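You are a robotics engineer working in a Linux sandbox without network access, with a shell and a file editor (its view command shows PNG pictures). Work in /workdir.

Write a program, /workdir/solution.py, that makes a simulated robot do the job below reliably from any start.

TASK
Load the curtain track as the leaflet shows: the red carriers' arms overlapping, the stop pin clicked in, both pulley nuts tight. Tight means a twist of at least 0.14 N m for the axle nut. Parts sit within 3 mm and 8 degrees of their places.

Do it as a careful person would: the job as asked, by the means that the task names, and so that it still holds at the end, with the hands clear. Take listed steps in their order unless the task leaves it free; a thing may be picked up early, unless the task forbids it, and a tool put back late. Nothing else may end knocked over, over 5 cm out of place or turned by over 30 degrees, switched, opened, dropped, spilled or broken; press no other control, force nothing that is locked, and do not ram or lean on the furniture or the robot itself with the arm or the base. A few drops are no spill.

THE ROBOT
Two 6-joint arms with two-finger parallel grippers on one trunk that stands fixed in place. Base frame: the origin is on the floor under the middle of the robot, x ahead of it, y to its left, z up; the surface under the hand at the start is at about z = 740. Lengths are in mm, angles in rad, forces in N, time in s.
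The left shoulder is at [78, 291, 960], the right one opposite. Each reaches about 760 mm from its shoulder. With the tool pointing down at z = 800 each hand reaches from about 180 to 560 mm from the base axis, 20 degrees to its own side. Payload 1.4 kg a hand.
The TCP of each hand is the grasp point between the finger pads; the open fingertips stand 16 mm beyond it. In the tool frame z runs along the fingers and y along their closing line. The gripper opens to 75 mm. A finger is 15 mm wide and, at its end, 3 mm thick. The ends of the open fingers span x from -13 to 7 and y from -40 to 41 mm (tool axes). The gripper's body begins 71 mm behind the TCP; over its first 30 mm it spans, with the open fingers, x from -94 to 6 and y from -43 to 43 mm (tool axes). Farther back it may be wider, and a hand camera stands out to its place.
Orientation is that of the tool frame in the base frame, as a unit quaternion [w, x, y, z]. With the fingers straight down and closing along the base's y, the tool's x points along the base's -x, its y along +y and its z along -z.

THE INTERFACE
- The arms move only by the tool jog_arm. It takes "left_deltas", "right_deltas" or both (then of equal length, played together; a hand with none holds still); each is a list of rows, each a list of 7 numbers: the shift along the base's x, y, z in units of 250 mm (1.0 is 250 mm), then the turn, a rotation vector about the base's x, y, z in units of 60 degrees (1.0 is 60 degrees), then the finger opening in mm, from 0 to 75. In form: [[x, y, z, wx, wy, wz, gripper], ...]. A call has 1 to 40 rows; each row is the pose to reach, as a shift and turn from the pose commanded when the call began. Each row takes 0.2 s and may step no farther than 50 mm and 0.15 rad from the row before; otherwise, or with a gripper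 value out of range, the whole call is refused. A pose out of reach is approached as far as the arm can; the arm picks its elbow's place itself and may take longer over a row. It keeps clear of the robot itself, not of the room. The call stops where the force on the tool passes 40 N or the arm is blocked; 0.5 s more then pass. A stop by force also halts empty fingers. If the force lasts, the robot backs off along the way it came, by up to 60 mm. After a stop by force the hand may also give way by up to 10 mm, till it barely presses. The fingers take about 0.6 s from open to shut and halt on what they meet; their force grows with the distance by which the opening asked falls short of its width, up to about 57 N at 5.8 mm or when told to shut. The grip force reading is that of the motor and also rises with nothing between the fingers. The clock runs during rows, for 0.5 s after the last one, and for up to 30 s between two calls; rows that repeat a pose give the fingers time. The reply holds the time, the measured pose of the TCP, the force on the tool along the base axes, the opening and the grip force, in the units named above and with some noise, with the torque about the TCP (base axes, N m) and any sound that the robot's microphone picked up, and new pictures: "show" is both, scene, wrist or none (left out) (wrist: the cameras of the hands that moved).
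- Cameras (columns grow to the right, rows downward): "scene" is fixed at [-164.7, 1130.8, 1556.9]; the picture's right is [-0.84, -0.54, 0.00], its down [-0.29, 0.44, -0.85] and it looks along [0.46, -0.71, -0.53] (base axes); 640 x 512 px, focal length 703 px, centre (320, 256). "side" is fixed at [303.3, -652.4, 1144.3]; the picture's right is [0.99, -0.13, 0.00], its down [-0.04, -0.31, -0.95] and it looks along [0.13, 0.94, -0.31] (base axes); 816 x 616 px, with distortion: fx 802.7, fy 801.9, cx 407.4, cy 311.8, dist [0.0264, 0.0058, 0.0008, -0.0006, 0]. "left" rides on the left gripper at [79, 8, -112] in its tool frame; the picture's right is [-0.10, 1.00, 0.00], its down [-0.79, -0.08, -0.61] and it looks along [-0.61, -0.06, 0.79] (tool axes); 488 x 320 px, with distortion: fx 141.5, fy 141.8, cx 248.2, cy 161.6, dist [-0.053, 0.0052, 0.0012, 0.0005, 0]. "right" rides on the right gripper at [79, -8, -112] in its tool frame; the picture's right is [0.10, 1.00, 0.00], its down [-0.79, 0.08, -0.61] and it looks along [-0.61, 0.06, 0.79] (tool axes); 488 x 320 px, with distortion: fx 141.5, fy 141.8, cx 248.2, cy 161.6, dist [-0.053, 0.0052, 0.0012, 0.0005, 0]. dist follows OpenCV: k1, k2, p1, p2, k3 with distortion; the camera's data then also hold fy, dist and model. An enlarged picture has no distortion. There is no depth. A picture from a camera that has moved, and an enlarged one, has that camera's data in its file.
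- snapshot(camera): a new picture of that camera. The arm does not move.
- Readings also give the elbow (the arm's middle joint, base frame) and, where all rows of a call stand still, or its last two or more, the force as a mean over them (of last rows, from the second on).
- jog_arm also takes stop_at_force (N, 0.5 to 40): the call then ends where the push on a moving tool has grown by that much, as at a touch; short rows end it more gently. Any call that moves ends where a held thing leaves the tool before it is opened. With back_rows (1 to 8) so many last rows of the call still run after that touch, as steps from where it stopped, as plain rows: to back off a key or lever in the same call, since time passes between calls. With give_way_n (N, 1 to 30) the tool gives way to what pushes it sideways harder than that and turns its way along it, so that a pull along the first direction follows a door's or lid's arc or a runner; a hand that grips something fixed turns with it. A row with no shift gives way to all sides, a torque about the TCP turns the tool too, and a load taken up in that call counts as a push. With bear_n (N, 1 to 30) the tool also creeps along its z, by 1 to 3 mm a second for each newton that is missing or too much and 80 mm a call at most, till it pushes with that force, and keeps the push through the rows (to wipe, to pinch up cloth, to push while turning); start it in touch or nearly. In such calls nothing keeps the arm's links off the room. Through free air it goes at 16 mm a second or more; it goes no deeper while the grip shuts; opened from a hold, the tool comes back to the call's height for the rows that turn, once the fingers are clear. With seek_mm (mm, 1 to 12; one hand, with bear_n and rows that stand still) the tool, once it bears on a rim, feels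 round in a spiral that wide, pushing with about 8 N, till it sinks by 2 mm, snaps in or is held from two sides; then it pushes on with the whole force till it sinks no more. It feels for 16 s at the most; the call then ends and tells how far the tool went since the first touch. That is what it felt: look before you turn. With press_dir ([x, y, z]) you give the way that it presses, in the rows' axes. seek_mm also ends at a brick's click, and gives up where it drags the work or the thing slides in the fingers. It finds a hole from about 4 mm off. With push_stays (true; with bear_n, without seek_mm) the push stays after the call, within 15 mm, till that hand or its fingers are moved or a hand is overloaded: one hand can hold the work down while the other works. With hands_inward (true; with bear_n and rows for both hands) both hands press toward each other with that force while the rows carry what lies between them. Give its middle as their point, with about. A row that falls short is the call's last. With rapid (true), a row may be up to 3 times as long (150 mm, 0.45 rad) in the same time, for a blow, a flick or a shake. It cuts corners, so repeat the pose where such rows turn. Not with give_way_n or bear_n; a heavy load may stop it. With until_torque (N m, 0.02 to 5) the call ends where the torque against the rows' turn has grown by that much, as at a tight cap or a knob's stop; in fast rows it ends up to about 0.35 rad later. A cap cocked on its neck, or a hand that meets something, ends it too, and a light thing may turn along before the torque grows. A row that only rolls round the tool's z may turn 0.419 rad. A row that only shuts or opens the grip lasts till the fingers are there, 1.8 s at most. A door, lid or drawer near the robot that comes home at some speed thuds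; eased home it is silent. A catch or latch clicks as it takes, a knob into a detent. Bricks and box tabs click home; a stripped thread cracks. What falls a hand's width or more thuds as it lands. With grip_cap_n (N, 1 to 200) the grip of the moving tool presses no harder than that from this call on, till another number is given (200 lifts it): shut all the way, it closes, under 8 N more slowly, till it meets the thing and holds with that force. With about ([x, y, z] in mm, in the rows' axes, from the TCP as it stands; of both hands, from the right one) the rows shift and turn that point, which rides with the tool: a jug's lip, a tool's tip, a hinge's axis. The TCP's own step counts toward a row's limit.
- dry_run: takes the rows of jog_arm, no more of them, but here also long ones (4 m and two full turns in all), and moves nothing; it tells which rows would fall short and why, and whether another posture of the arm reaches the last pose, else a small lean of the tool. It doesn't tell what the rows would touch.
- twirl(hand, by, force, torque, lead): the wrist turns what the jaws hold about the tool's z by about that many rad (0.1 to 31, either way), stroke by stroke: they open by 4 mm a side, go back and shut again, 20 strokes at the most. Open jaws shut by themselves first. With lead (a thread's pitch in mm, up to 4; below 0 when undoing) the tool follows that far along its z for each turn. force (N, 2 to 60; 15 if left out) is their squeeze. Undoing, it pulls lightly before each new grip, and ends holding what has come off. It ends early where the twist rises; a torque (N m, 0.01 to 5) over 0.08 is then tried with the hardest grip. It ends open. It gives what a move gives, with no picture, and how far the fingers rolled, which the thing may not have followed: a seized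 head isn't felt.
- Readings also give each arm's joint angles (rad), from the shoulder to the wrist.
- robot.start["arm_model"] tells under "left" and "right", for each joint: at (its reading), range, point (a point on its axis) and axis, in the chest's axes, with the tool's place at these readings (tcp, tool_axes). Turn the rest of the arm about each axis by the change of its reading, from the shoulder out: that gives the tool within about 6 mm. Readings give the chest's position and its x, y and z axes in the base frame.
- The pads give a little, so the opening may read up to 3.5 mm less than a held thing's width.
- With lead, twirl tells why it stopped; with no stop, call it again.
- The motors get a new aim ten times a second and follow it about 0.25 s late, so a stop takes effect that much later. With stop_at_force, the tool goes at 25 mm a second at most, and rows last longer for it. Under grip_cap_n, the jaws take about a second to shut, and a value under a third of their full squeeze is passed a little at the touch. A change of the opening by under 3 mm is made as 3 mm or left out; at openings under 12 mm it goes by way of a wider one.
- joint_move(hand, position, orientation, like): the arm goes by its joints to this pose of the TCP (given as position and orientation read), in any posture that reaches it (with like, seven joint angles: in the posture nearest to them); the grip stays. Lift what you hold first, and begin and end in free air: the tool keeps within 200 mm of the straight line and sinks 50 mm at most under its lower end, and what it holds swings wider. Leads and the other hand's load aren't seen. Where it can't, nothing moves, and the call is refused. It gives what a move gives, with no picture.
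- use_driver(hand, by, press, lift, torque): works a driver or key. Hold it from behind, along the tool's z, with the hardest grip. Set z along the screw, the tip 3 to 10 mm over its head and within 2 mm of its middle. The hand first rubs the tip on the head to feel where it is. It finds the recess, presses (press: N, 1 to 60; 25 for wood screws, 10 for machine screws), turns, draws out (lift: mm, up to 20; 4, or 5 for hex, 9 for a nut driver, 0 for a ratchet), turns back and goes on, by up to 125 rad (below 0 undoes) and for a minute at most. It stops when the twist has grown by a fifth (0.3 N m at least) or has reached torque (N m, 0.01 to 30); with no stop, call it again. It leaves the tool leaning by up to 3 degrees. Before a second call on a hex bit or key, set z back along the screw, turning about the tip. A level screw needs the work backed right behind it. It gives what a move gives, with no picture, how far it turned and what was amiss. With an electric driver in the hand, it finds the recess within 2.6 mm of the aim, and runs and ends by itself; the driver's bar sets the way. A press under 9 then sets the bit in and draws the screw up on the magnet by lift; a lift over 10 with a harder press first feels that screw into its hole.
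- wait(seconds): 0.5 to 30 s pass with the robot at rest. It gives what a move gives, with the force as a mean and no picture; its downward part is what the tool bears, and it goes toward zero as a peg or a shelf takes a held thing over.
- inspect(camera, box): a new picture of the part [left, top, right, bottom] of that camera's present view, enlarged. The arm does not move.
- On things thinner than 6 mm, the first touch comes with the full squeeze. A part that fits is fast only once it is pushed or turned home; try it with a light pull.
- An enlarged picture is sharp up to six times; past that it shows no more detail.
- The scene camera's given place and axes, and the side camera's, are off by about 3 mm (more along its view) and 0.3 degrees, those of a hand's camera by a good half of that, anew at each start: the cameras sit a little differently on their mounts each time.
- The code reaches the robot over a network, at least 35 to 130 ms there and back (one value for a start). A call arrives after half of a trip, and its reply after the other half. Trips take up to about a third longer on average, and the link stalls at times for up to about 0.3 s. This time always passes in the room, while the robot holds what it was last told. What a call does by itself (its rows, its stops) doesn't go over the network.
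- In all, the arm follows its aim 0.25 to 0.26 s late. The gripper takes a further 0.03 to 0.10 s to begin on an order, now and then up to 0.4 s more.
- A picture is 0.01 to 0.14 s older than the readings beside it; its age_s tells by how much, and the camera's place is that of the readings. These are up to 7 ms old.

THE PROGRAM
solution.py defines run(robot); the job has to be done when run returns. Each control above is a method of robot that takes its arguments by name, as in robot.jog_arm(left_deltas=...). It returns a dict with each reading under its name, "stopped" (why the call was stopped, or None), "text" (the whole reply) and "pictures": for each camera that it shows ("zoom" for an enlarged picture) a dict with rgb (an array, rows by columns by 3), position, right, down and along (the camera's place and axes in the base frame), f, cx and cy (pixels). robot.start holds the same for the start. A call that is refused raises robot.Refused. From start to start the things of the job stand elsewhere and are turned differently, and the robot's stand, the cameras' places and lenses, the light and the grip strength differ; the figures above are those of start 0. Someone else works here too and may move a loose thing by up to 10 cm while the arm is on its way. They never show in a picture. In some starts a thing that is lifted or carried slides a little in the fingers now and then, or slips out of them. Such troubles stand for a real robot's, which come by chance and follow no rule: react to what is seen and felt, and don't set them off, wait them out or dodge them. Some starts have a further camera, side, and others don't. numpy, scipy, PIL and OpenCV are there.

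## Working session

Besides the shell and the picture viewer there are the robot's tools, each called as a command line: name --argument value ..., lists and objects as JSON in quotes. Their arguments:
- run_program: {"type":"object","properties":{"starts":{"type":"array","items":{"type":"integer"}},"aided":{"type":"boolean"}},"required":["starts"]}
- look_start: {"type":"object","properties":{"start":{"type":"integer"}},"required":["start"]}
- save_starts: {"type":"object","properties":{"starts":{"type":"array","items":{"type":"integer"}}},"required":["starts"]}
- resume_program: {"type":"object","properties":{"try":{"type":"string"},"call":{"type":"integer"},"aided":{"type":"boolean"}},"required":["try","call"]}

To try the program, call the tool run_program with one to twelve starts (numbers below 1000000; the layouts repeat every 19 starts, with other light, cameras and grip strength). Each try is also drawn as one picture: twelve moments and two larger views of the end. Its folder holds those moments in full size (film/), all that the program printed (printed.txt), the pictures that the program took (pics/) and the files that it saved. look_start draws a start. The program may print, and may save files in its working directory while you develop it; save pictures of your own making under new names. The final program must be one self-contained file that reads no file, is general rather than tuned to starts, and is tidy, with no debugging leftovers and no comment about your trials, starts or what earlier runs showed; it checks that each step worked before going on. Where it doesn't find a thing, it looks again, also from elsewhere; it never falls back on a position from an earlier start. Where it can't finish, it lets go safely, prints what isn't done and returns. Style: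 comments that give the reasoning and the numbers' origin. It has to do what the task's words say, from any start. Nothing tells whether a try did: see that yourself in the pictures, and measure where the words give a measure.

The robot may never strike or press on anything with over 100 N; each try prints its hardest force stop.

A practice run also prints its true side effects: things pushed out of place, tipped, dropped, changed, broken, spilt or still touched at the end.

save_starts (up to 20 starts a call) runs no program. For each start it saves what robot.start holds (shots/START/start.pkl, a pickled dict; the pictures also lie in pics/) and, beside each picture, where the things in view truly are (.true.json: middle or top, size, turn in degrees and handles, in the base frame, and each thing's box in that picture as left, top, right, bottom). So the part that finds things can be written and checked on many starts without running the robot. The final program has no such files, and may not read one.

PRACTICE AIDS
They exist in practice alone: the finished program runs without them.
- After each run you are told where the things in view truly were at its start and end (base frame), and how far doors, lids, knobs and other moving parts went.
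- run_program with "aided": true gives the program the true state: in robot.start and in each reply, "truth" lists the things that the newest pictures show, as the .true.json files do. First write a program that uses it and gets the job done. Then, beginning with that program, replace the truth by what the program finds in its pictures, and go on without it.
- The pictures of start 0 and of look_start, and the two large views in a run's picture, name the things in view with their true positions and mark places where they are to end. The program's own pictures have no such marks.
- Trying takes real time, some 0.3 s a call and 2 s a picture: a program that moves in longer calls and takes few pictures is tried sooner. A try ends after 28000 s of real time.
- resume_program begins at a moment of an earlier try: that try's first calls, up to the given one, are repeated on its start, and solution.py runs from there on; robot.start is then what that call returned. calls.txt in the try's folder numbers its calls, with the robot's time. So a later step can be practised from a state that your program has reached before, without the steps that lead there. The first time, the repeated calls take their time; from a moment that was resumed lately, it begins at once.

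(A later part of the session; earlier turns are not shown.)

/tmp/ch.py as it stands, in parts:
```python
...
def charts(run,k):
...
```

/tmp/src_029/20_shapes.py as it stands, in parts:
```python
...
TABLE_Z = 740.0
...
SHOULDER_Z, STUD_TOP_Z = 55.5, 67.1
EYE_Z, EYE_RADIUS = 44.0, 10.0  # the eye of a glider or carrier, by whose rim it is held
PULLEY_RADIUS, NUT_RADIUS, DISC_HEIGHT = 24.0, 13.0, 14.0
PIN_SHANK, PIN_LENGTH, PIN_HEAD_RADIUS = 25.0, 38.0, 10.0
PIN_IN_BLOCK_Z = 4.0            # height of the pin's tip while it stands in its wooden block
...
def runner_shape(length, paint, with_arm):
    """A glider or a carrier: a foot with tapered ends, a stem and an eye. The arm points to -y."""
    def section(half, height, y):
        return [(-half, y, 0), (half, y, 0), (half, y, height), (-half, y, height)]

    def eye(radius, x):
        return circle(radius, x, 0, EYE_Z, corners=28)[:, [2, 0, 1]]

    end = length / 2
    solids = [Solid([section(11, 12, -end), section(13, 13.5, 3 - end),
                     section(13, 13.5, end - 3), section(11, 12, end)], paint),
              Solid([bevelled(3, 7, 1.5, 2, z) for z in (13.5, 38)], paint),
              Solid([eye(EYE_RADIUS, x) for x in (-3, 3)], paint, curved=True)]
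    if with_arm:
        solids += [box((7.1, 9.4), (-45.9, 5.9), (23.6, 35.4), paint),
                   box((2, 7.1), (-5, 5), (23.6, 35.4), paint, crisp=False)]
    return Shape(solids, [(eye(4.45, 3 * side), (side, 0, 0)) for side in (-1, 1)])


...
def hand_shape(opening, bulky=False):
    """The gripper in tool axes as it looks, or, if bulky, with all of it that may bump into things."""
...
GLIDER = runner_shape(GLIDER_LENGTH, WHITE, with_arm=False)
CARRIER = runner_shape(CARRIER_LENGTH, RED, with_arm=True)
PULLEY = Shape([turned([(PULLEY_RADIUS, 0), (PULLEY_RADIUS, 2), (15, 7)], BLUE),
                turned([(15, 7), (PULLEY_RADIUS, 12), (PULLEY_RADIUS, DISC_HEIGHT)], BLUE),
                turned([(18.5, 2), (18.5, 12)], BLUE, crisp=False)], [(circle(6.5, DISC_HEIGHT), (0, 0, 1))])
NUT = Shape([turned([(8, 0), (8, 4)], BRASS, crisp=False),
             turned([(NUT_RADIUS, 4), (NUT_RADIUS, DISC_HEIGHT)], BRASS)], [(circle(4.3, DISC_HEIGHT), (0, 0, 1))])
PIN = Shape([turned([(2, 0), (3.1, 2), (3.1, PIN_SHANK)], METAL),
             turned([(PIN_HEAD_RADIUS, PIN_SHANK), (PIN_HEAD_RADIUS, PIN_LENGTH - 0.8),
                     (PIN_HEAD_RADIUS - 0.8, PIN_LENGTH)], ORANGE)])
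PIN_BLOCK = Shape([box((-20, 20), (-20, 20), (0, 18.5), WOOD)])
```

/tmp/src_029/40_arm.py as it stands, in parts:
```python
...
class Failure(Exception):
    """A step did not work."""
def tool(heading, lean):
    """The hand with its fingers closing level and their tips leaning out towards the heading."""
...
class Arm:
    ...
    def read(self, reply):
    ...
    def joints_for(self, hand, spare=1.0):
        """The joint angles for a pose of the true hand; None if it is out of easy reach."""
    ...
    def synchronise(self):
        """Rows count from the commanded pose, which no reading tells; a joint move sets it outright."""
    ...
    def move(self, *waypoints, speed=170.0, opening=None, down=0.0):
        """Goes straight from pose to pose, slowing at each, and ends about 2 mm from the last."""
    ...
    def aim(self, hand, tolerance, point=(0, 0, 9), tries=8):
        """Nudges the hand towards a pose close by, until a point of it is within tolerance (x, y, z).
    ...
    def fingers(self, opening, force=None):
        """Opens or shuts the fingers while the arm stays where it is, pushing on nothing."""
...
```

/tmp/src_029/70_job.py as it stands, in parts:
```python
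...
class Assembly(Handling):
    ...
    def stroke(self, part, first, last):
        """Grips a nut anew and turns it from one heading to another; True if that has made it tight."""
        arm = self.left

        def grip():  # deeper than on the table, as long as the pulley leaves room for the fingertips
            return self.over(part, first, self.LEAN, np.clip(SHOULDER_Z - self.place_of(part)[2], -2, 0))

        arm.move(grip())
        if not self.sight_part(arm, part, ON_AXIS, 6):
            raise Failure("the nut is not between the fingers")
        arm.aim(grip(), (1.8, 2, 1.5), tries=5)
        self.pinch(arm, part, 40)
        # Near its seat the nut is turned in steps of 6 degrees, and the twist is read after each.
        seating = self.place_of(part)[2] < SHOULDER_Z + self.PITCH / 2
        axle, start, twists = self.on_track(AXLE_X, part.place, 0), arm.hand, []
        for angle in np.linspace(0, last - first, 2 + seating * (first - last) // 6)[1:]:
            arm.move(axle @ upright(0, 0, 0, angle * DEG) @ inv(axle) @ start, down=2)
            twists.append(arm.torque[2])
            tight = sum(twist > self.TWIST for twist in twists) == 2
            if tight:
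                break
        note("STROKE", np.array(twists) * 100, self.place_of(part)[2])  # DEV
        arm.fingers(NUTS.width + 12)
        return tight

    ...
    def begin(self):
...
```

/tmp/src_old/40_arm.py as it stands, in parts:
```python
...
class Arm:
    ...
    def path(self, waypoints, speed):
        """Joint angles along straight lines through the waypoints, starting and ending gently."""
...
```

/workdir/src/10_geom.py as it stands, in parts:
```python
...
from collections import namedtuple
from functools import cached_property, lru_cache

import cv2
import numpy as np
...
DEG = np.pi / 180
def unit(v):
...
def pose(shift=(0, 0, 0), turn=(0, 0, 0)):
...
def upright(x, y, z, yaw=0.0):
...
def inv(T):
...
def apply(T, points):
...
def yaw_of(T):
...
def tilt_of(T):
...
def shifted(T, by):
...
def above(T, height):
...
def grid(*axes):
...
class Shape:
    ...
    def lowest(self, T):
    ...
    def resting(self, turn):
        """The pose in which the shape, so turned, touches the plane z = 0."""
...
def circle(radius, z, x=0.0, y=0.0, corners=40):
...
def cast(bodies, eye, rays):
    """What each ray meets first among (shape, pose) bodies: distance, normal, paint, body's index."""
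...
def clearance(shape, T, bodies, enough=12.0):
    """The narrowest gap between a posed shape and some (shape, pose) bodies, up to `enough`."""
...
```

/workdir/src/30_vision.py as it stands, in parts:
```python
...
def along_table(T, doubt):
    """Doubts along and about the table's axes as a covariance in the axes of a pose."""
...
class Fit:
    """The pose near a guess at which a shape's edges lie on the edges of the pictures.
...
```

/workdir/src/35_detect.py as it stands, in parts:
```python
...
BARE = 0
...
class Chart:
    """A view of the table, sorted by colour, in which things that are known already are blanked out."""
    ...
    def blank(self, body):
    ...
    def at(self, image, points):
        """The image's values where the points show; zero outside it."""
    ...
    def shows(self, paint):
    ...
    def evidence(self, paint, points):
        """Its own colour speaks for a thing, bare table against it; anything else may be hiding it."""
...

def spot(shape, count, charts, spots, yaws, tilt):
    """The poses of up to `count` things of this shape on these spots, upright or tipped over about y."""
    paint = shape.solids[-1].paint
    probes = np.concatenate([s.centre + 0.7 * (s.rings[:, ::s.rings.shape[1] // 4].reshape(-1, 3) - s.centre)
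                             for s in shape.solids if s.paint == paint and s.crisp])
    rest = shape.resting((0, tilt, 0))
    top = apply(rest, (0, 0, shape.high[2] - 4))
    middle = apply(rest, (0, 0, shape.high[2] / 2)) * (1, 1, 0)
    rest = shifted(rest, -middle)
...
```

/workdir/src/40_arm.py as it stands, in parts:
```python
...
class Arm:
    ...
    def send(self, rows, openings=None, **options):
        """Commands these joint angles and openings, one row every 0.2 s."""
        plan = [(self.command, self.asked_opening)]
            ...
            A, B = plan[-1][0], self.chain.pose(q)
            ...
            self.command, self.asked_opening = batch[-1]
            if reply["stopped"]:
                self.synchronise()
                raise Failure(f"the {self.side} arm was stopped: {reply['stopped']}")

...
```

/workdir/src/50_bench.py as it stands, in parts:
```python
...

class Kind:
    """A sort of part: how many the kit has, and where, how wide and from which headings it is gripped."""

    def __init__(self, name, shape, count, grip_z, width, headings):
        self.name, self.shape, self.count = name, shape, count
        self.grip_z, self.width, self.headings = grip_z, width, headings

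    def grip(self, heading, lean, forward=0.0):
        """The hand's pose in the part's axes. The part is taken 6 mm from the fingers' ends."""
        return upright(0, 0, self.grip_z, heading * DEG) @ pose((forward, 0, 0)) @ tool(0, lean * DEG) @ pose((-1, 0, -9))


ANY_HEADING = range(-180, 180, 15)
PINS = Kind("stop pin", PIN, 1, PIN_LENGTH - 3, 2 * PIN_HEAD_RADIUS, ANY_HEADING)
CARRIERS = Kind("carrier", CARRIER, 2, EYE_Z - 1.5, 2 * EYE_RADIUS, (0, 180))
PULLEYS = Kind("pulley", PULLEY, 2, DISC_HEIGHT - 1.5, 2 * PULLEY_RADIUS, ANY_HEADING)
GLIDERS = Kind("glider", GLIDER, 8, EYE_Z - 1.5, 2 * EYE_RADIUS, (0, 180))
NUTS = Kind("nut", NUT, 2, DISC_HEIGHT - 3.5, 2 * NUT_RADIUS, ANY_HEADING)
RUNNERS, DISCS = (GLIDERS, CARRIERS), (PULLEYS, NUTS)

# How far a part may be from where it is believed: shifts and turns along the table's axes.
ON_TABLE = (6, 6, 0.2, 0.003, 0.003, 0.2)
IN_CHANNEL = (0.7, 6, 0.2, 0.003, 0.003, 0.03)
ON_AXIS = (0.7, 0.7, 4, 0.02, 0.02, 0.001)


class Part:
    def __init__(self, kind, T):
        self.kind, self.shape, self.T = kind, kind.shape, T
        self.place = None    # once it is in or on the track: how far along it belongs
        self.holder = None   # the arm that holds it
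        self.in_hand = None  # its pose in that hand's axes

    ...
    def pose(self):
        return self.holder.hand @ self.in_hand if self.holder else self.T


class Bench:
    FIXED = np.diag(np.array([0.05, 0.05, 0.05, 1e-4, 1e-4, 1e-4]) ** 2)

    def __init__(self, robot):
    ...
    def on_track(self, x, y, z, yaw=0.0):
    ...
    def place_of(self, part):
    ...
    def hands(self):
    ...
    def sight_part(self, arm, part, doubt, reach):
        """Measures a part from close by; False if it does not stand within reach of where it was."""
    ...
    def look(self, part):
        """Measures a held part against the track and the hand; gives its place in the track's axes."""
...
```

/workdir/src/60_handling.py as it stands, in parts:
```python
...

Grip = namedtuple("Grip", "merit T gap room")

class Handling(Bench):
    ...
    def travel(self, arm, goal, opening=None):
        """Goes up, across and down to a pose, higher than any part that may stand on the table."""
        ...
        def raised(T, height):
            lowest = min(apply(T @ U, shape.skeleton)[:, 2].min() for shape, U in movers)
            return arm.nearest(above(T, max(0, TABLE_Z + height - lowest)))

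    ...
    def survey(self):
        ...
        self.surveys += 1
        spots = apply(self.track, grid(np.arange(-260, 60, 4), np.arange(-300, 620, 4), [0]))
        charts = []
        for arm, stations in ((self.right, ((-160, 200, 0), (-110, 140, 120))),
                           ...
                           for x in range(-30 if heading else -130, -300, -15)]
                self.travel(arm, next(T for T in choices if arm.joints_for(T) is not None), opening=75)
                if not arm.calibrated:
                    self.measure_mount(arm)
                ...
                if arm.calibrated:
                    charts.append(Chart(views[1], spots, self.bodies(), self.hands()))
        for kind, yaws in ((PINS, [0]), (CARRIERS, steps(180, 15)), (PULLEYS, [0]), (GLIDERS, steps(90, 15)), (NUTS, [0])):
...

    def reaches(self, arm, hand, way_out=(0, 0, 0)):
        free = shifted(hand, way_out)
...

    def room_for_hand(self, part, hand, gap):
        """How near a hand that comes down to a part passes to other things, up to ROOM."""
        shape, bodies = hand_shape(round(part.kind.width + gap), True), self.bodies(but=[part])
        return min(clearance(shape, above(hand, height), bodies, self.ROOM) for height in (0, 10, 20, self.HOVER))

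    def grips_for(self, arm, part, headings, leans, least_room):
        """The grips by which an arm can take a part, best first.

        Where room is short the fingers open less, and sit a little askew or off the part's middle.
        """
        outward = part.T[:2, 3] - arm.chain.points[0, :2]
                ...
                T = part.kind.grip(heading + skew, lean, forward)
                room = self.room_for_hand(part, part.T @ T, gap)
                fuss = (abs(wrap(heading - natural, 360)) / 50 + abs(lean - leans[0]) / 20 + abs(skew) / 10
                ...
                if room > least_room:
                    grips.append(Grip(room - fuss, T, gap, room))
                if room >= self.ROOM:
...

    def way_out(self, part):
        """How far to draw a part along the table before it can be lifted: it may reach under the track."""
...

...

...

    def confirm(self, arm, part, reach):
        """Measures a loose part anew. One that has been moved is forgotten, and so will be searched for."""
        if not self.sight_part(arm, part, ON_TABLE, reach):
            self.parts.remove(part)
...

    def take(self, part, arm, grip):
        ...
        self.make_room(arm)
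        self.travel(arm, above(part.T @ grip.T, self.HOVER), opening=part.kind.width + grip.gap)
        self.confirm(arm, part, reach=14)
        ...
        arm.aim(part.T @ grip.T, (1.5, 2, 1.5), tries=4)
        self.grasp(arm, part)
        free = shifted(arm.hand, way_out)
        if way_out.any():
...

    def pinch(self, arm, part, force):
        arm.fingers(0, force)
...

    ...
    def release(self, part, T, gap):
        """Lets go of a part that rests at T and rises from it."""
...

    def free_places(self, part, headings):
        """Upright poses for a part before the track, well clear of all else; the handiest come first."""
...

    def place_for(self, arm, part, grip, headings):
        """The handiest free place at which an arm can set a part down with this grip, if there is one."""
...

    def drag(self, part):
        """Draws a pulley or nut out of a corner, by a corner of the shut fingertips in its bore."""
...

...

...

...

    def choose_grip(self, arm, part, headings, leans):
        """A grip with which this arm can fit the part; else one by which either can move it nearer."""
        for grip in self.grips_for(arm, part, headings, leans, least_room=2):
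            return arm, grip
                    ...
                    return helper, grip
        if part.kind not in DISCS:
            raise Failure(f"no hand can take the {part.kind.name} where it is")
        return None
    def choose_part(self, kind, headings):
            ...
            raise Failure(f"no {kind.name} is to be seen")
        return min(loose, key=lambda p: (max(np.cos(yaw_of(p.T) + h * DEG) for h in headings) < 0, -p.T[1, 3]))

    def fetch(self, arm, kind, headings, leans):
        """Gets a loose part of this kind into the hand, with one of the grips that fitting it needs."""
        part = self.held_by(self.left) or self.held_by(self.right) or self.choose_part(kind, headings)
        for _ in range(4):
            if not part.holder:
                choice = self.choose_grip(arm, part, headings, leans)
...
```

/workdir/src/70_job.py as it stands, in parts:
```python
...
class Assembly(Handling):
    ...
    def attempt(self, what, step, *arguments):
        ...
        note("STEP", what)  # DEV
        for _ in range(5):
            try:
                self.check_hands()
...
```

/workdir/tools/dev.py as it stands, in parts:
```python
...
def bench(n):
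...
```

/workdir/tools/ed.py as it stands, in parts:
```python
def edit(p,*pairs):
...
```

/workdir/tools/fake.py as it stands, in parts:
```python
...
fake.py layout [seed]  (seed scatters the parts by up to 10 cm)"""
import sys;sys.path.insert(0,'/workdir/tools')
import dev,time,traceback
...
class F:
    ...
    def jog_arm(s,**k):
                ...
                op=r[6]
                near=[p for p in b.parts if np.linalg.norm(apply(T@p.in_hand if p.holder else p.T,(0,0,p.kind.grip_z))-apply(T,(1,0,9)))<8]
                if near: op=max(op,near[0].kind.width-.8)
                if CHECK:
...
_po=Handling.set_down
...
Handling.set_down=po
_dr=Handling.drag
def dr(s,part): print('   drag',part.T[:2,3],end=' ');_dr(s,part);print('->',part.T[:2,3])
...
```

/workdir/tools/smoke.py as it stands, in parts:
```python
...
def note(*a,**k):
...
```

```bash
cd /workdir && cat > /tmp/e.py <<'E'
import sys;sys.path.insert(0,'/workdir/tools')
from ed import edit
edit('src/35_detect.py',
('def spot(',None,'''def candidates(shape, charts, spots, yaws, tilt):
    """Yields (support, pose) where the colours suggest this shape, upright or tipped over about its y."""
    paint = shape.solids[-1].paint
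    probes = np.concatenate([s.centre + 0.7 * (s.rings[:, ::s.rings.shape[1] // 4].reshape(-1, 3) - s.centre)
                             for s in shape.solids if s.paint == paint and s.crisp])
    rest = shape.resting((0, tilt, 0))
    rest = shifted(rest, apply(rest, (0, 0, shape.high[2] / 2)) * (-1, -1, 0))
    top = apply(rest, (0, 0, shape.high[2] - 4))
    crown = circle(max(7, abs(top[0])), top[2], corners=8)
    spots = spots[sum(c.evidence(paint, spots[:, None] + crown).max(1) for c in charts) > 0]
    # The leaflet and the floor may be as pale as a glider, but they have no bare table round them.
    ring = spots[:, None] + circle(30, 0, corners=12)
    foreign = (sum(c.at(c.free, ring) for c in charts) > 0) & (sum(c.at(c.shows(BARE), ring) for c in charts) == 0)
    spots = spots[foreign.mean(1) < 0.45]
    doubt = [5, 5, 1, 0.1, 0.1, 0.3] if tilt else [5, 5, 1, 0.004, 0.004, 0.3]
    nudges = np.array([0, 20, -20, 180] if tilt else [0, 30, -30, 60, -60, 90])[:len(yaws)] * DEG
    for _ in range(40):
        if not len(spots):
            return
        points = spots[:, None, None] + np.array([apply(upright(0, 0, 0, yaw) @ rest, probes) for yaw in yaws])
        votes = np.array([chart.evidence(paint, points).mean(2) for chart in charts])
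        where, turn = np.unravel_index(votes.sum(0).argmax(), votes.shape[1:])
        if votes[:, where, turn].sum() < 0.5:
            return
        place = spots[where]
        witnesses = [charts[i] for i in np.argsort(-votes[:, where, turn])[:3] if votes[i, where, turn] > 0]
        guesses = [upright(*place, yaws[turn] + nudge) @ rest for nudge in nudges]
        fit = max((Fit([chart.view for chart in witnesses], shape, guess, along_table(guess, doubt),
                       witnesses[0].known, (4, 2.5, 1.6, 1.2, 0.9), spacing=3) for guess in guesses),
                  key=lambda f: f.support)
        note("spot", paint, fit.T[:3, 3], yaw_of(fit.T) / DEG, tilt / DEG, tilt_of(fit.T) / DEG, votes[:, where, turn].sum(), fit.support)  # DEV
        near_miss = 0.3 < fit.support <= 0.5
        spots = spots[np.linalg.norm(spots - place, axis=1) > (8 if near_miss else 20)]
        if fit.support > 0.5:
            yield fit.support, fit.T if tilt else upright(*fit.T[:2, 3], place[2], yaw_of(fit.T))


def spot(shape, count, charts, searches):
    """The poses of up to `count` things of this shape; each search is (spots, yaws, tilt).

    A thing taken for lying on its wrong side fits with up to 0.55, so weak finds have to wait till last.
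    """
    found, weak = [], []

    def accept(T):
        if len(found) < count and clearance(shape, T, [(shape, U) for U in found]) > -3:
            found.append(T)
            for chart in charts:
                chart.blank((shape, T))
                chart.known.append((shape, T))

    for support, T in (find for where in searches if count for find in candidates(shape, charts, *where)):
        if support > 0.62:
            accept(T)
        else:
            weak.append((support, T))
        if len(found) == count:
            break
    for _, T in sorted(weak, key=lambda find: -find[0]):
        accept(T)
    return found
'''))
edit('src/50_bench.py',
('class Kind:','class Part:','''class Kind:
    """A sort of part: how many the kit has; at what height, how wide and from which headings it is
    gripped; and, once it has fallen over, by what angles it may be tipped and where it is gripped then."""

    def __init__(self, name, shape, count, grip_z, width, headings, falls, fallen_grip_z):
        self.name, self.shape, self.count = name, shape, count
        self.grip_z, self.width, self.headings = grip_z, width, headings
        self.falls, self.fallen_grip_z = falls, fallen_grip_z

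    def grip(self, heading, lean, forward=0.0):
        """The hand's pose in the part's axes."""
        return upright(0, 0, self.grip_z, heading * DEG) @ pose((forward, 0, 0)) @ tool(0, lean * DEG) @ PINCH


PINCH = pose((-1, 0, -9))  # a part is taken 6 mm from the fingers' ends
ANY_HEADING = range(-180, 180, 15)
PINS = Kind("stop pin", PIN, 1, PIN_LENGTH - 3, 2 * PIN_HEAD_RADIUS, ANY_HEADING, [82], PIN_LENGTH - 6)
CARRIERS = Kind("carrier", CARRIER, 2, EYE_Z - 1.5, 2 * EYE_RADIUS, (0, 180), [95, -97], EYE_Z)
PULLEYS = Kind("pulley", PULLEY, 2, DISC_HEIGHT - 1.5, 2 * PULLEY_RADIUS, ANY_HEADING, [90], DISC_HEIGHT - 4)
GLIDERS = Kind("glider", GLIDER, 8, EYE_Z - 1.5, 2 * EYE_RADIUS, (0, 180), [97], EYE_Z)
NUTS = Kind("nut", NUT, 2, DISC_HEIGHT - 3.5, 2 * NUT_RADIUS, ANY_HEADING, [90], DISC_HEIGHT - 4)
RUNNERS, DISCS = (GLIDERS, CARRIERS), (PULLEYS, NUTS)

# How far a part may be from where it is believed: shifts and turns along the table's axes.
ON_TABLE = (6, 6, 0.2, 0.003, 0.003, 0.2)
FALLEN = (6, 6, 1, 0.05, 0.05, 0.2)
IN_CHANNEL = (0.7, 6, 0.2, 0.003, 0.003, 0.03)
ON_AXIS = (0.7, 0.7, 4, 0.02, 0.02, 0.001)


'''),
('''        return self.holder.hand @ self.in_hand if self.holder else self.T
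''','''        return self.holder.hand @ self.in_hand if self.holder else self.T

    @property
    def fallen(self):
        return tilt_of(self.T) > 45 * DEG
'''))
edit('src/40_arm.py',
('''            if reply["stopped"]:
                self.synchronise()
''','''            if reply["stopped"] or "out of reach" in reply["text"]:
                self.synchronise()
            if reply["stopped"]:
'''))
edit('src/60_handling.py',
('''            lowest = min(apply(T @ U, shape.skeleton)[:, 2].min() for shape, U in movers)
''','''            lowest = min(shape.lowest(T @ U) for shape, U in movers)
'''),
('''        spots = apply(self.track, grid(np.arange(-260, 60, 4), np.arange(-300, 620, 4), [0]))
''','''        table = apply(self.track, grid(np.arange(-260, 90, 4), np.arange(-300, 620, 4), [0]))
'''),
('''                self.travel(arm, next(T for T in choices if arm.joints_for(T) is not None), opening=75)
''','''                station = next((T for T in choices if arm.joints_for(T) is not None), None)
                if station is None:
                    continue
                self.travel(arm, station, opening=75)
'''),
('''                    charts.append(Chart(views[1], spots,''','    def reaches(','''                    charts.append(Chart(views[1], table, self.bodies(), self.hands()))
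        for kind in (PINS, CARRIERS, PULLEYS, GLIDERS, NUTS) if charts else ():
            self.find_parts(kind, charts, table)

    def find_parts(self, kind, charts, table):
        """Looks for parts that stand on the table, then for any that have fallen over or onto something."""
        sky = table.mean(0) + (0, 0, 1e5)
        rays = unit(table - sky)
        depth = cast(self.bodies(but=[p for p in self.parts if p.kind is not PULLEYS]), sky, rays)[0]
        perches = (sky + rays * depth[:, None])[depth < 1e6]
        around = np.array(ANY_HEADING) * DEG
        yaws = {GLIDERS: around[6:18], CARRIERS: around}.get(kind, [0])
        searches = [(table + (0, 0, PIN_IN_BLOCK_Z / 2 * (kind is PINS)), yaws, 0),
                    *((table, around, fall * DEG) for fall in kind.falls), (perches, yaws, 0)]
        for T in spot(kind.shape, kind.count - sum(part.kind is kind for part in self.parts), charts, searches):
            part = Part(kind, T)
            self.parts.append(part)
            if kind is PINS and not part.fallen and T[2, 3] < TABLE_Z + PIN_IN_BLOCK_Z:
                # The kit comes with the pin in its block; found later, it may stand beside it.
                self.blocks = self.blocks or [(PIN_BLOCK, upright(*T[:2, 3], TABLE_Z, yaw_of(self.track)))]
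                T[2, 3] = TABLE_Z + PIN_IN_BLOCK_Z * (clearance(PIN, T, self.blocks) < 0)
                for chart in charts:
                    chart.blank(self.blocks[0])

'''),
('''        """How near a hand that comes down to a part passes to other things, up to ROOM."""
        shape, bodies = hand_shape(round(part.kind.width + gap), True), self.bodies(but=[part])
        return min(clearance(shape, above(hand, height), bodies, self.ROOM) for height in (0, 10, 20, self.HOVER))
''','''        """How near a hand that comes down to a part passes to other things, up to ROOM."""
        shape, bodies = hand_shape(round(part.kind.width + gap), True), self.bodies(but=[part])
        return min(clearance(shape, above(hand, height), bodies, self.ROOM) for height in (0, 10, 20, self.HOVER))

    def clears_table(self, hand):
        """The fingertips may just touch the table; the gripper's body and camera have to stay off it."""
        points = hand_shape(40, True).skeleton
        return (apply(hand, points)[:, 2] > TABLE_Z + np.where(points[:, 2] < -20, self.ROOM, -1.5)).all()
'''),
('''    def way_out(self, part):''','''    def righting_grips(self, arm, part):
        """Grips across a fallen part, with the hand leaning so that it has far to turn back; best first."""
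        tipped, way_out, grips = np.arctan2(part.T[1, 2], part.T[0, 2]), self.way_out(part), []
        shape = hand_shape(round(part.kind.width + self.GAP), True)
        for rank, (heading, lean) in enumerate(((0, -26), (180, 45), (180, 35), (0, -17), (180, 25),
                                                (0, -5), (0, 10), (0, 25), (0, 40))):
            for along in (0, 4):  # a carrier's arm may leave no room at the eye's middle
                middle = apply(part.T, (0, 0, part.kind.fallen_grip_z + along))
                hand = pose(middle) @ tool(tipped + heading * DEG, lean * DEG) @ PINCH
                hand = above(hand, max(0, TABLE_Z + 0.5 - shape.lowest(hand)))
                room = self.room_for_hand(part, hand, self.GAP)
                if room > -1 and clearance(shape, hand, [(part.shape, part.T)]) > 1 and self.reaches(arm, hand, way_out):
                    grips.append(Grip(room - rank / 2, inv(part.T) @ hand, self.GAP, room))
                    break
        return sorted(grips, key=lambda grip: -grip.merit)

    def way_out(self, part):'''),
('''if not self.sight_part(arm, part, ON_TABLE, reach):''','''if not self.sight_part(arm, part, FALLEN if part.fallen else ON_TABLE, reach):'''),
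('''    def free_places(self, part, headings):''','''    def drag(self, part):''','''    def place_for(self, arm, part, grip, headings, tilts):
        """The handiest place before the track, well clear of all else, to set a part down with this grip.

        The part may be tipped about the fingers' closing line by any of the tilts, the first preferred.
        """
        bodies = self.bodies(but=[part])
        spots = sorted(grid(np.arange(-180, -70, 25), np.arange(-60, 480, 25)),
                       key=lambda xy: np.linalg.norm(xy - self.place_of(part)[:2]))
        closing = unit(grip[:3, 1] * (1, 1, 0))
        if part.kind not in RUNNERS:  # a round part is turned as suits the hand
            headings = [np.arctan2(-closing[0], closing[1]) / DEG]
        for tilt in tilts:
            rest = part.shape.resting(closing * tilt * DEG)
            if not self.clears_table(above(rest @ grip, TABLE_Z)):
                continue
            # A fallen part is laid across, since to the sides a hand can lean farthest.
            for turn in (90, -90, 60, -60) if abs(tilt) > 45 else (0, 20, -20, 45, -45, 90, -90, 135, -135, 180):
                for T in (self.on_track(*xy, 0, (turn - heading) * DEG) @ rest for xy in spots for heading in headings):
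                    if (clearance(part.shape, T, bodies, 20) >= 20 and self.reaches(arm, T @ grip)
                            and self.room_for_hand(part, T @ grip, self.GAP) >= self.ROOM):
                        return T
        return None

    def tilts_for(self, part):
        """The tilts from which a part rocks upright once let go (up to about 44 degrees), then its lying ones."""
        return [0] if part.kind is PINS else [0, 10, -10, 20, -20, 28, -28], [90, -90]

    def set_down(self, part, headings):
        arm = part.holder
        T = self.place_for(arm, part, inv(part.in_hand), headings, sum(self.tilts_for(part), []))
        if T is None:
            raise Failure(f"there is no place to set the {part.kind.name} down")
        note("SET DOWN", T[:3, 3], yaw_of(T) / DEG, tilt_of(T) / DEG, arm.joints_for(T @ inv(part.in_hand)))  # DEV
        self.travel(arm, above(T, 20) @ inv(part.in_hand))
        self.look(part)
        arm.aim(above(T, 20) @ inv(part.in_hand), (1, 1, 3), part.in_hand[:3, 3], tries=4)
        arm.move(above(T, -3) @ inv(part.in_hand), speed=30)
        lying = tilt_of(T) > 45 * DEG
        self.release(part, part.pose if lying else upright(*part.pose[:2, 3], TABLE_Z, yaw_of(part.pose)), self.GAP)

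'''),
('''        for grip in self.grips_for(arm, part, headings, leans, least_room=2):''','''        if part.kind not in DISCS:''','''        for grip in [] if part.fallen else self.grips_for(arm, part, headings, leans, least_room=2):
            return arm, grip
        helpers = sorted(self.arms, key=lambda a: np.linalg.norm(a.chain.points[0] - part.T[:3, 3]))
        for tilts, helper in product(self.tilts_for(part) if part.fallen else [[0]], helpers):
            for grip in (self.righting_grips(helper, part) if part.fallen else
                         self.grips_for(helper, part, part.kind.headings, (25, 20, 30, 10, 40, 0, 50), least_room=-1)):
                if self.place_for(helper, part, grip.T, headings, tilts) is not None:
                    return helper, grip
'''),
('''        if part.kind not in DISCS:
            raise Failure(f"no hand''','''        if part.fallen or part.kind not in DISCS:
            raise Failure(f"no hand'''),
('''        return min(loose, key=lambda p: (max(np.cos(yaw_of(p.T) + h * DEG) for h in headings) < 0, -p.T[1, 3]))''',
'''        return min(loose, key=lambda p: (p.fallen, max(np.cos(yaw_of(p.T) + h * DEG) for h in headings) < 0, -p.T[1, 3]))'''),
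('''        for _ in range(4):
            if not part.holder:''','''        for _ in range(5):
            if not part.holder:'''))
edit('src/10_geom.py',('from functools import cached_property, lru_cache\n','from functools import cached_property, lru_cache\nfrom itertools import product\n'))
E
python /tmp/e.py && cat > /tmp/f2.py <<'E'
import sys;sys.path.insert(0,'/workdir/tools')
import fake
from fake import *
rng=np.random.default_rng(int(sys.argv[1]))
_t=Handling.take
def tk(s,part,arm,g):
    H=part.T@g.T;print(' T%s%d'%(arm.side[0],np.arcsin(-H[2,0])/DEG),end='');_t(s,part,arm,g)
Handling.take=tk
def po(s,part,*a): fake._po(s,part,*a)
Handling.set_down=po
_r=Handling.release
def rl(s,part,*a):
    print(' D%d/t%d'%(np.arcsin(-part.holder.hand[2,0])/DEG,tilt_of(part.pose)/DEG),end='');Q.append((part.holder.side,part.holder.q));_r(s,part,*a)
Handling.release=rl
Q=[]
for i in range(int(sys.argv[2])):
    n=rng.integers(19);r=F(n);b=r.job=Assembly(r);b0=bench(n);b.track=b0.track;r.what='x';b.begin()
    K=[GLIDERS,GLIDERS,CARRIERS,CARRIERS,PINS,NUTS,GLIDERS,PULLEYS][i%8]
    b.parts=[p for p in b0.parts if (p.kind not in RUNNERS or (K in RUNNERS and rng.random()<.7))]
    for _ in range(999):
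        T=upright(rng.uniform(380,590),rng.uniform(-140,60) if K is PINS else rng.uniform(-80,330),740,rng.uniform(-3.14,3.14))@K.shape.resting((0,(rng.choice(K.falls)+(rng.choice([-6,6]) if K not in DISCS else 0))*DEG,0))
        if clearance(K.shape,T,b.bodies())>3: break
    p=Part(K,T);b.parts.append(p);b.choose_part=lambda *a:p;t=time.time()
    print(K.name,T[:2,3].round(),'tip',round(np.arctan2(T[1,2],T[0,2])/DEG),round(tilt_of(T)/DEG),end=':')
    try:
        hs={GLIDERS:(0,180),CARRIERS:[(0,),(180,)][i%2]}.get(K,ANY_HEADING)
        b.fetch(b.right if K is PINS else b.left,K,hs,[50] if K is PINS else 38+np.array([0,-4,4]) if K in RUNNERS else [38])
    except Failure as e: print(' FAIL',e,end='')
    print(' cpu %.0f'%(time.time()-t),min([w[1] for w in r.worst],default=''),flush=True)
pickle.dump(Q,open('/tmp/Q%s.pkl'%sys.argv[1],'wb'))
E
sed -i 's/p.kind.grip_z))-apply(T,(1,0,9)))<8\]/p.kind.grip_z))-apply(T,(1,0,9)))<10]/' tools/fake.py
export OMP_NUM_THREADS=1 CHECK=1; timeout 560 python /tmp/f2.py 1 16 > /tmp/o1 2>&1 & timeout 560 python /tmp/f2.py 2 16 > /tmp/o2 2>&1; wait; cat /tmp/o1 /tmp/o2 | cut -c1-170
```

```text
glider [493.  55.] tip 104 103: Tl44 D-47/t10 Tl38 cpu 9 
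glider [511. 238.] tip 41 91: FAIL no hand can take the glider where it is cpu 2 
carrier [504. -70.] tip 62 89: FAIL no hand can take the carrier where it is cpu 5 
carrier [459.  50.] tip -111 103: Tr45 D-47/t10 Tl38 cpu 6 -0.9
stop pin [381. -88.] tip -28 76: Tr-25 cpu 0 
nut [513.  76.] tip 81 90: Tl25 D-36/t28 Tl38 cpu 19 1.4
glider [434. -50.] tip -87 103: Tr35 D-47/t20 Tl38 cpu 13 -2.5
pulley [527. -27.] tip -45 90: Tr40 D39/t90 Tl45 D-35/t10 Tl38 cpu 20 
glider [501. 318.] tip 99 91: Tl35 D-45/t10 Tl33 cpu 9 
glider [545.  41.] tip 97 103: FAIL no hand can take the glider where it is cpu 1 
carrier [578.   2.] tip -4 91: FAIL no hand can take the carrier where it is cpu 2 
carrier [590.  27.] tip 126 89: FAIL no hand can take the carrier where it is cpu 1 
stop pin [549. -14.] tip -49 88: Tl40 D38/t89 Tl35 D35/t90 Tl35 D35/t90 Tl35 D35/t90 Tl35 D35/t90 FAIL the stop pin cannot be gripped as it has to be cpu 14 
nut [386. 103.] tip -46 90: Tr-26 D43/t20 Tl38 cpu 2 
glider [508. -66.] tip -113 103: FAIL no hand can take the glider where it is cpu 0 
pulley [500. -15.] tip 163 90: Tr45 D-34/t10 Tl38 cpu 16 
glider [469. 180.] tip 168 103: Tl25 D-49/t28 Tl38 cpu 22 -2.8
glider [403. -37.] tip -107 91: Tr45 D-45/t0 Tl38 cpu 12 
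carrier [490.   9.] tip 36 103: FAIL no hand can take the carrier where it is cpu 1 
carrier [555. -39.] tip -18 101: Tr40 D50/t90 Tl45 D-45/t0 Tl33 cpu 15 
stop pin [510. -39.] tip 157 88: Tr45 D-42/t0 Tr49 cpu 27 
nut [501. 173.] tip 2 90: Tl40 D40/t89 Tl35 D-34/t20 Tl38 cpu 18 
glider [554. -35.] tip -159 103: FAIL no hand can take the glider where it is cpu 28 
pulley [474.  51.] tip -162 90: Tl45 D-34/t10 Tl37 cpu 11 
glider [549. 258.] tip 17 103: FAIL no hand can take the glider where it is cpu 1 
glider [441. -37.] tip -179 91: FAIL no hand can take the glider where it is cpu 0 
carrier [456. 206.] tip 31 103: FAIL no hand can take the carrier where it is cpu 1 
carrier [584.  30.] tip 93 91: FAIL no hand can take the carrier where it is cpu 1 
stop pin [442. -10.] tip 163 76: Tr-25 cpu 1 
nut [489. 198.] tip -2 90: Tl9 D10/t89 Tl-16 D52/t20 Tl38 cpu 3 
glider [571.  31.] tip 77 103: FAIL no hand can take the glider where it is cpu 1 
pulley [396. 226.] tip -165 90: Tl45 D-34/t10 Tl38 cpu 15 
```

```bash
cd /workdir && cat > /tmp/f3.py <<'E'
import sys;sys.path.insert(0,'/workdir/tools')
from dev import *
b=bench(3)
# reach map: feasible leans by heading, fingertips at z=750
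for arm,pts in((b.left,[(400,150),(470,180),(520,238),(550,40),(580,0)]),(b.right,[(441,-37),(508,-66),(580,0)])):
  for p in pts:
    s=''
    for h in range(-90,91,30):
        ok=[l for l in range(-45,50,5) if (l>=-26 and b.reaches(arm,pose((*p,750))@tool(h*DEG,l*DEG)@PINCH))]
        ok2=[l for l in range(-25,50,5) if b.reaches(arm,pose((*p,750))@tool(h*DEG+np.pi,l*DEG)@PINCH)]
        f=lambda o:'%d..%d'%(min(o),max(o)) if o else '-'
        s+='%4d:%-8s|%-8s'%(h,f(ok),f(ok2))
    print(arm.side[0],p,s)
E
OMP_NUM_THREADS=1 python /tmp/f3.py
```

```text
l (400, 150)  -90:-25..45 |-25..10  -60:-20..45 |-        -30:-15..45 |-          0:-20..45 |-         30:-25..45 |-25..-25  60:-25..45 |-25..35   90:-25..10 |-25..45 
l (470, 180)  -90:-25..45 |-25..20  -60:-15..45 |-        -30:-5..45  |-          0:-10..45 |-         30:-15..45 |-         60:-25..45 |-25..25   90:-25..20 |-25..45 
l (520, 238)  -90:-25..45 |-25..40  -60:-5..45  |-        -30:0..45   |-          0:0..45   |-         30:-5..45  |-         60:-15..45 |-25..10   90:-25..40 |-25..45 
l (550, 40)  -90:30..45  |-25..-10 -60:20..45  |-        -30:20..45  |-          0:20..45  |-         30:25..45  |-         60:-       |-         90:-25..-10|30..45  
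l (580, 0)  -90:-       |-        -60:35..45  |-        -30:30..45  |-          0:35..45  |-         30:-       |-         60:-       |-         90:-       |-       
r (441, -37)  -90:-       |-10..45  -60:-25..45 |-25..45  -30:-10..45 |-25..5     0:-5..45  |-         30:0..45   |-         60:0..45   |-         90:-10..45 |-       
r (508, -66)  -90:-25..-5 |5..45    -60:-15..40 |-25..30  -30:5..45   |-25..-25   0:10..45  |-         30:10..45  |-         60:10..45  |-         90:5..45   |-25..-5 
r (580, 0)  -90:-       |-        -60:-       |-        -30:-       |-          0:35..45  |-         30:30..45  |-         60:35..45  |-         90:-       |-       
```

```bash
cd /workdir && cat > /tmp/e.py <<'E'
import sys;sys.path.insert(0,'/workdir/tools')
from ed import edit
edit('src/50_bench.py',
('class Kind:','RUNNERS, DISCS =','''class Kind:
    """A sort of part: how many the kit has, and at what height, how wide and from which headings it is gripped.

    For one that has fallen over, `falls` are the tilts at which it lies (degrees, give or take 8) and
    `handles` where it can be gripped then: how far up it, how wide, and across it (0) or along it (90).
    """

    def __init__(self, name, shape, count, grip_z, width, headings, falls, handles):
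        self.name, self.shape, self.count = name, shape, count
        self.grip_z, self.width, self.headings = grip_z, width, headings
        self.falls, self.handles = falls, handles

    def grip(self, heading, lean, forward=0.0):
        """The hand's pose in the part's axes."""
        return upright(0, 0, self.grip_z, heading * DEG) @ pose((forward, 0, 0)) @ tool(0, lean * DEG) @ PINCH


def runner_kind(name, shape, count, falls):
    eye, length = 2 * EYE_RADIUS, 2 * shape.high[1]
    handles = [(EYE_Z, eye, 0), (EYE_Z + 4, eye, 0), (FOOT_HEIGHT / 2, length, 0), (FOOT_HEIGHT / 2, FOOT_HEIGHT, 90)]
    return Kind(name, shape, count, EYE_Z - 1.5, eye, (0, 180), falls, handles)


def round_kind(name, shape, count, below_top, radius, fall):
    height = shape.high[2]
    handles = [(height - 5, 2 * radius, 0), (height / 2, height, 90)]
    return Kind(name, shape, count, height - below_top, 2 * radius, ANY_HEADING, [fall], handles)


PINCH = pose((-1, 0, -9))  # a part is taken 6 mm from the fingers' ends
ANY_HEADING = range(-180, 180, 15)
GLIDERS = runner_kind("glider", GLIDER, 8, falls=[97])
CARRIERS = runner_kind("carrier", CARRIER, 2, falls=[95, -97])
PINS = round_kind("stop pin", PIN, 1, 3, PIN_HEAD_RADIUS, fall=82)
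PULLEYS = round_kind("pulley", PULLEY, 2, 1.5, PULLEY_RADIUS, fall=90)
NUTS = round_kind("nut", NUT, 2, 3.5, NUT_RADIUS, fall=90)
'''))
edit('src/20_shapes.py',
('''EYE_Z, EYE_RADIUS = 44.0''','''FOOT_HEIGHT = 13.5              # the foot of a glider or carrier, which runs in the channel
EYE_Z, EYE_RADIUS = 44.0'''),
('section(13, 13.5, 3 - end)','section(13, FOOT_HEIGHT, 3 - end)'),('section(13, 13.5, end - 3)','section(13, FOOT_HEIGHT, end - 3)'),('for z in (13.5, 38)','for z in (FOOT_HEIGHT, 38)'))
edit('src/60_handling.py',
('"merit T gap room"','"merit T width gap room"'),
('''    def room_for_hand(self, part, hand, gap):''','''    def room_for_hand(self, part, hand, opening):'''),
('hand_shape(round(part.kind.width + gap), True), self.bodies','hand_shape(round(opening), True), self.bodies'),
('room = self.room_for_hand(part, part.T @ T, gap)','room = self.room_for_hand(part, part.T @ T, part.kind.width + gap)'),
('Grip(room - fuss, T, gap, room)','Grip(room - fuss, T, part.kind.width, gap, room)'),
('''    def righting_grips(''','''    def way_out(''','''    def grips_for_fallen(self, arm, part):
        """The grips by which an arm can take a fallen part; best are those that come most from its top."""
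        tipped, way_out, grips = np.arctan2(part.T[1, 2], part.T[0, 2]), self.way_out(part), []
        for (rank, (z, width, way)), side, lean in product(enumerate(part.kind.handles), (0, 180), range(-29, 50, 7)):
            shape = hand_shape(round(width + self.GAP), True)
            hand = pose(apply(part.T, (0, 0, z))) @ tool(tipped + (way + side) * DEG, lean * DEG) @ PINCH
            hand = above(hand, max(0, TABLE_Z + 0.5 - shape.lowest(hand)))
            if way and part.kind in RUNNERS:  # one finger has to stay above the stem
                hand = above(hand, TABLE_Z + 17 - shape.lowest(hand))
            if not self.clears_table(hand) or not self.reaches(arm, hand, way_out):
                continue
            T, room = inv(part.T) @ hand, self.room_for_hand(part, hand, width + self.GAP)
            if room > -1 and clearance(shape, hand, [(part.shape, part.T)]) > 0.5:
                grips.append(Grip(room - rank - 4 * T[2, 2], T, width, self.GAP, room))
        return sorted(grips, key=lambda grip: -grip.merit)

'''),
('opening=part.kind.width + grip.gap)','opening=grip.width + grip.gap)'),
('''        self.grasp(arm, part)
        free =''','''        self.grasp(arm, part, grip.width)
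        free ='''),
('''    def pinch(self, arm, part, force):''','''    def drag(''','''    def pinch(self, arm, part, width, force):
        arm.fingers(0, force)
        if not -4 < arm.opening - width < 1.5:  # the pads give by up to 3.5 mm
            raise Failure(f"the fingers missed the {part.kind.name}")

    def grasp(self, arm, part, width):
        self.pinch(arm, part, width, self.HOLD)
        part.holder, part.in_hand = arm, inv(arm.hand) @ part.T
        if not part.fallen:  # the fingers draw it to their middle
            part.in_hand[1, 3] -= apply(part.in_hand, (0, 0, part.kind.grip_z))[1]

    def release(self, part, T, gap):
        """Lets go of a part that rests at T and rises from it."""
        arm = part.holder
        part.holder, part.T = None, T
        arm.fingers(max(part.kind.width, arm.opening) + gap)
        arm.move(above(arm.hand, self.HOVER), speed=60)

    def rests_for(self, part, grip, headings, standing):
        """How a part may be turned when it is set down with this grip, the handiest way first."""
        closing = grip[:3, 1]
        if not standing:  # as it lay, but across, since to the sides a hand can lean farthest
            lying = shifted(part.T, -np.r_[part.T[:2, 3], TABLE_Z])
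            tipped = np.arctan2(lying[1, 2], lying[0, 2])
            return [upright(0, 0, 0, turn * DEG - tipped) @ lying for turn in (90, -90) if part.fallen]
        if abs(closing[2]) > 0.5:
            return []
        if part.kind not in RUNNERS:  # a round part is turned as suits the hand
            headings = [np.arctan2(-closing[0], closing[1]) / DEG]
        # Let go, a part rocks upright from up to about 44 degrees; the pin does not.
        tilts = (0, 10, -10, 20, -20, 28, -28) if part.fallen and part.kind is not PINS else [0]
        return [upright(0, 0, 0, (turn - heading) * DEG) @ part.shape.resting(closing * (1, 1, 0) * tilt * DEG)
                for tilt, turn, heading in grid(tilts, (0, 20, -20, 45, -45, 90, -90, 115, -115), headings)]

    def place_for(self, arm, part, grip, headings, standing):
        """The handiest place before the track, well clear of all else, to set a part down with this grip."""
        bodies = self.bodies(but=[part])
        spots = sorted(grid(np.arange(-180, -70, 25), np.arange(-60, 480, 25)),
                       key=lambda xy: np.linalg.norm(xy - self.place_of(part)[:2]))
        rests = [T for T in self.rests_for(part, grip, headings, standing) if self.clears_table(above(T @ grip, TABLE_Z))]
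        for T in (self.on_track(*xy, 0) @ rest for rest in rests for xy in spots):
            if (clearance(part.shape, T, bodies, 20) >= 20 and self.reaches(arm, T @ grip)
                    and self.room_for_hand(part, T @ grip, part.kind.width + self.GAP) >= self.ROOM):
                return T
        return None

    def set_down(self, part, headings):
        """Stands a held part on the table; a fallen one that cannot be stood up yet is laid down."""
        arm = part.holder
        for standing in (True, False):
            T = self.place_for(arm, part, inv(part.in_hand), headings, standing)
            if T is not None:
                break
        else:
            raise Failure(f"there is no place to set the {part.kind.name} down")
        note("SET DOWN", T[:3, 3], yaw_of(T) / DEG, tilt_of(T) / DEG, arm.joints_for(T @ inv(part.in_hand)))  # DEV
        self.travel(arm, above(T, 20) @ inv(part.in_hand))
        self.look(part)
        arm.aim(above(T, 20) @ inv(part.in_hand), (2, 2, 3), part.in_hand[:3, 3], tries=4)
        arm.move(above(T, -2) @ inv(part.in_hand), speed=30)
        T = upright(*part.pose[:2, 3], TABLE_Z, yaw_of(part.pose)) if standing else part.pose
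        self.release(part, T, self.GAP)

'''),
('''        for tilts, helper in product(''','''                    return helper, grip''','''        for standing, helper in product((True, False) if part.fallen else [True], helpers):
            for grip in (self.grips_for_fallen(helper, part) if part.fallen else
                         self.grips_for(helper, part, part.kind.headings, (25, 20, 30, 10, 40, 0, 50), least_room=-1)):
                if self.place_for(helper, part, grip.T, headings, standing) is not None:
'''))
edit('src/70_job.py',('self.grasp(arm, part)','self.grasp(arm, part, part.kind.width)'),('self.pinch(arm, part, 40)','self.pinch(arm, part, NUTS.width, 40)'))
E
python /tmp/e.py && python - <<'E'
import re
s=open('/workdir/tools/fake.py').read()
s=s.replace("""if near: op=max(op,near[0].kind.width-.8)""","""g=getattr(s,'taking',None)
                if g and (g[0].holder or np.linalg.norm((g[0].T@g[1].T-T)[:3,3])<8): near=[g[0]];op=max(op,g[1].width-.8)
                elif near: op=max(op,near[0].kind.width-.8)""")
s=s.replace("_dr=Handling.drag","_tk=Handling.take\ndef tk(s,part,arm,g): s.robot.taking=(part,g);_tk(s,part,arm,g)\nHandling.take=tk\n_dr=Handling.drag")
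open('/workdir/tools/fake.py','w').write(s)
s=open('/tmp/f2.py').read()
s=s.replace("(K in RUNNERS and rng.random()<.7)","(K is CARRIERS and p.kind is GLIDERS and p.T[1,3]<70)").replace("' T%s%d'%(arm.side[0],np.arcsin(-H[2,0])/DEG)","' T%s%d/w%d'%(arm.side[0],np.arcsin(-H[2,0])/DEG,g.width)")
s=s.replace("    except Failure as e:","    except Failure as e:").replace("min([w[1] for w in r.worst],default='')","[w[1] for w in r.worst][:8]")
open('/tmp/f2.py','w').write(s)
E
export OMP_NUM_THREADS=1 CHECK=1; timeout 560 python /tmp/f2.py 1 20 > /tmp/o1 2>&1 & timeout 560 python /tmp/f2.py 2 20 > /tmp/o2 2>&1; wait; cat /tmp/o1 /tmp/o2 | cut -c1-170
```

```text
glider [580. -21.] tip 161 103: Tr48/w20 D-44/t10 Tl38/w20 cpu 21 []
glider [469. 259.] tip -33 91: Tl13/w20 D13/t90 Tl-29/w20 D61/t0 Tl38/w20 cpu 12 []
carrier [386. 229.] tip -166 91: Tl41/w20 D-49/t0 Tl38/w20 cpu 22 []
carrier [546.  44.] tip 163 103: Tl48/w20 D-54/t0 Tl38/w20 cpu 12 []
stop pin [423. -88.] tip 90 76: Tr-15/w20 D60/t0 Tr49/w20 cpu 2 []
nut [482. 322.] tip 166 90: Tl48/w26 D-31/t9 Tl38/w26 cpu 16 []
glider [511. 238.] tip 41 103: Tl48/w13 D48/t103 Tl48/w30 D-34/t20 Tl38/w20 cpu 21 []
pulley [388. 137.] tip -15 90: Tl-15/w48 D55/t20 Tl38/w48 cpu 2 []
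glider [435. 264.] tip 3 103: Tl0/w20 D0/t102 Tl-28/w20 D63/t10 Tl38/w20 cpu 10 []
glider [538. -19.] tip 115 91: Tl48/w20 D-42/t0 Tl38/w20 cpu 16 []
carrier [397. 271.] tip -50 91: Tl-21/w20 D59/t9 Tl38/w20 cpu 21 [1.5]
carrier [438. -77.] tip 52 89: Tr26/w20 D26/t89 Tl48/w20 D-41/t0 Tl38/w20 cpu 26 []
stop pin [555. -84.] tip -102 88: Tr48/w20 D-39/t0 Tr49/w20 cpu 21 []
nut [481. 287.] tip -28 90: Tl13/w26 D13/t89 Tl-28/w26 D50/t9 Tl38/w26 cpu 6 []
glider [385. 196.] tip 151 103: Tl41/w20 D-51/t10 Tl38/w20 cpu 10 []
pulley [393. 258.] tip -121 90: Tl48/w48 D-32/t9 Tl37/w48 cpu 15 []
glider [459.  50.] tip 69 103: Tl27/w20 D-47/t28 Tl38/w20 cpu 11 [-2.8]
glider [463. -78.] tip -85 103: Tr48/w20 D-44/t10 Tl38/w20 cpu 17 []
carrier [402. 180.] tip -43 101: Tl-8/w20 D65/t28 Tl38/w20 cpu 3 [-3.5]
carrier [471. 276.] tip -132 103: Tl48/w20 D-54/t0 Tl37/w20 cpu 10 []
glider [443. 254.] tip -147 91: Tl48/w20 D-42/t0 Tl38/w20 cpu 24 []
glider [533.  -3.] tip -160 103: Tr47/w20 D-44/t10 Tl38/w20 cpu 22 []
carrier [487. 285.] tip 99 101: Tl48/w20 D-52/t0 Tl38/w20 cpu 11 []
carrier [574. 113.] tip -110 103: FAIL no hand can take the carrier where it is cpu 10 []
stop pin [422.  37.] tip 65 76: Tl48/w20 D-28/t0 Tr49/w20 cpu 18 []
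nut [515.  87.] tip 6 90: Tl13/w14 D12/t89 Tl33/w26 D-35/t20 Tl37/w26 cpu 25 []
glider [505. 273.] tip -22 91: Tl48/w13 D48/t90 Tl33/w20 D-46/t10 Tl38/w20 cpu 39 []
pulley [509. 260.] tip -1 90: Tl0/w14 D-1/t90 Tl41/w48 D-29/t19 Tl38/w48 cpu 24 []
glider [451. 134.] tip -102 103: Tl-28/w20 D64/t10 Tl38/w20 cpu 3 []
glider [388. 208.] tip -16 91: Tl-15/w20 D56/t20 Tl38/w20 cpu 3 [-2.2]
carrier [555.  78.] tip -10 91: FAIL no hand can take the carrier where it is cpu 10 []
carrier [418. 168.] tip -139 89: Tl48/w20 D-41/t0 Tl38/w20 cpu 20 []
stop pin [401. -50.] tip -4 88: Tr0/w20 D-1/t88 Tl48/w20 D-40/t0 Tr49/w20 cpu 21 []
nut [486. 304.] tip 90 90: Tl48/w26 D-31/t10 Tl38/w26 cpu 16 []
glider [428. 203.] tip 20 103: Tl0/w20 D0/t102 Tl-21/w20 D60/t20 Tl38/w20 cpu 10 [-2.1]
pulley [442. 300.] tip 102 90: Tl48/w48 D-32/t9 Tl37/w48 cpu 12 []
glider [383.  42.] tip -176 103: Tl48/w20 D-44/t10 Tl38/w20 cpu 11 []
glider [403. -56.] tip 173 91: Tr48/w20 D-42/t0 Tl38/w20 cpu 16 []
carrier [447. -60.] tip 140 103: Tr41/w20 D-34/t27 Tl38/w20 cpu 46 [-2.1]
carrier [381. -19.] tip 76 91: Tr0/w20 D61/t28 Tl37/w20 cpu 2 [-3.1]
```

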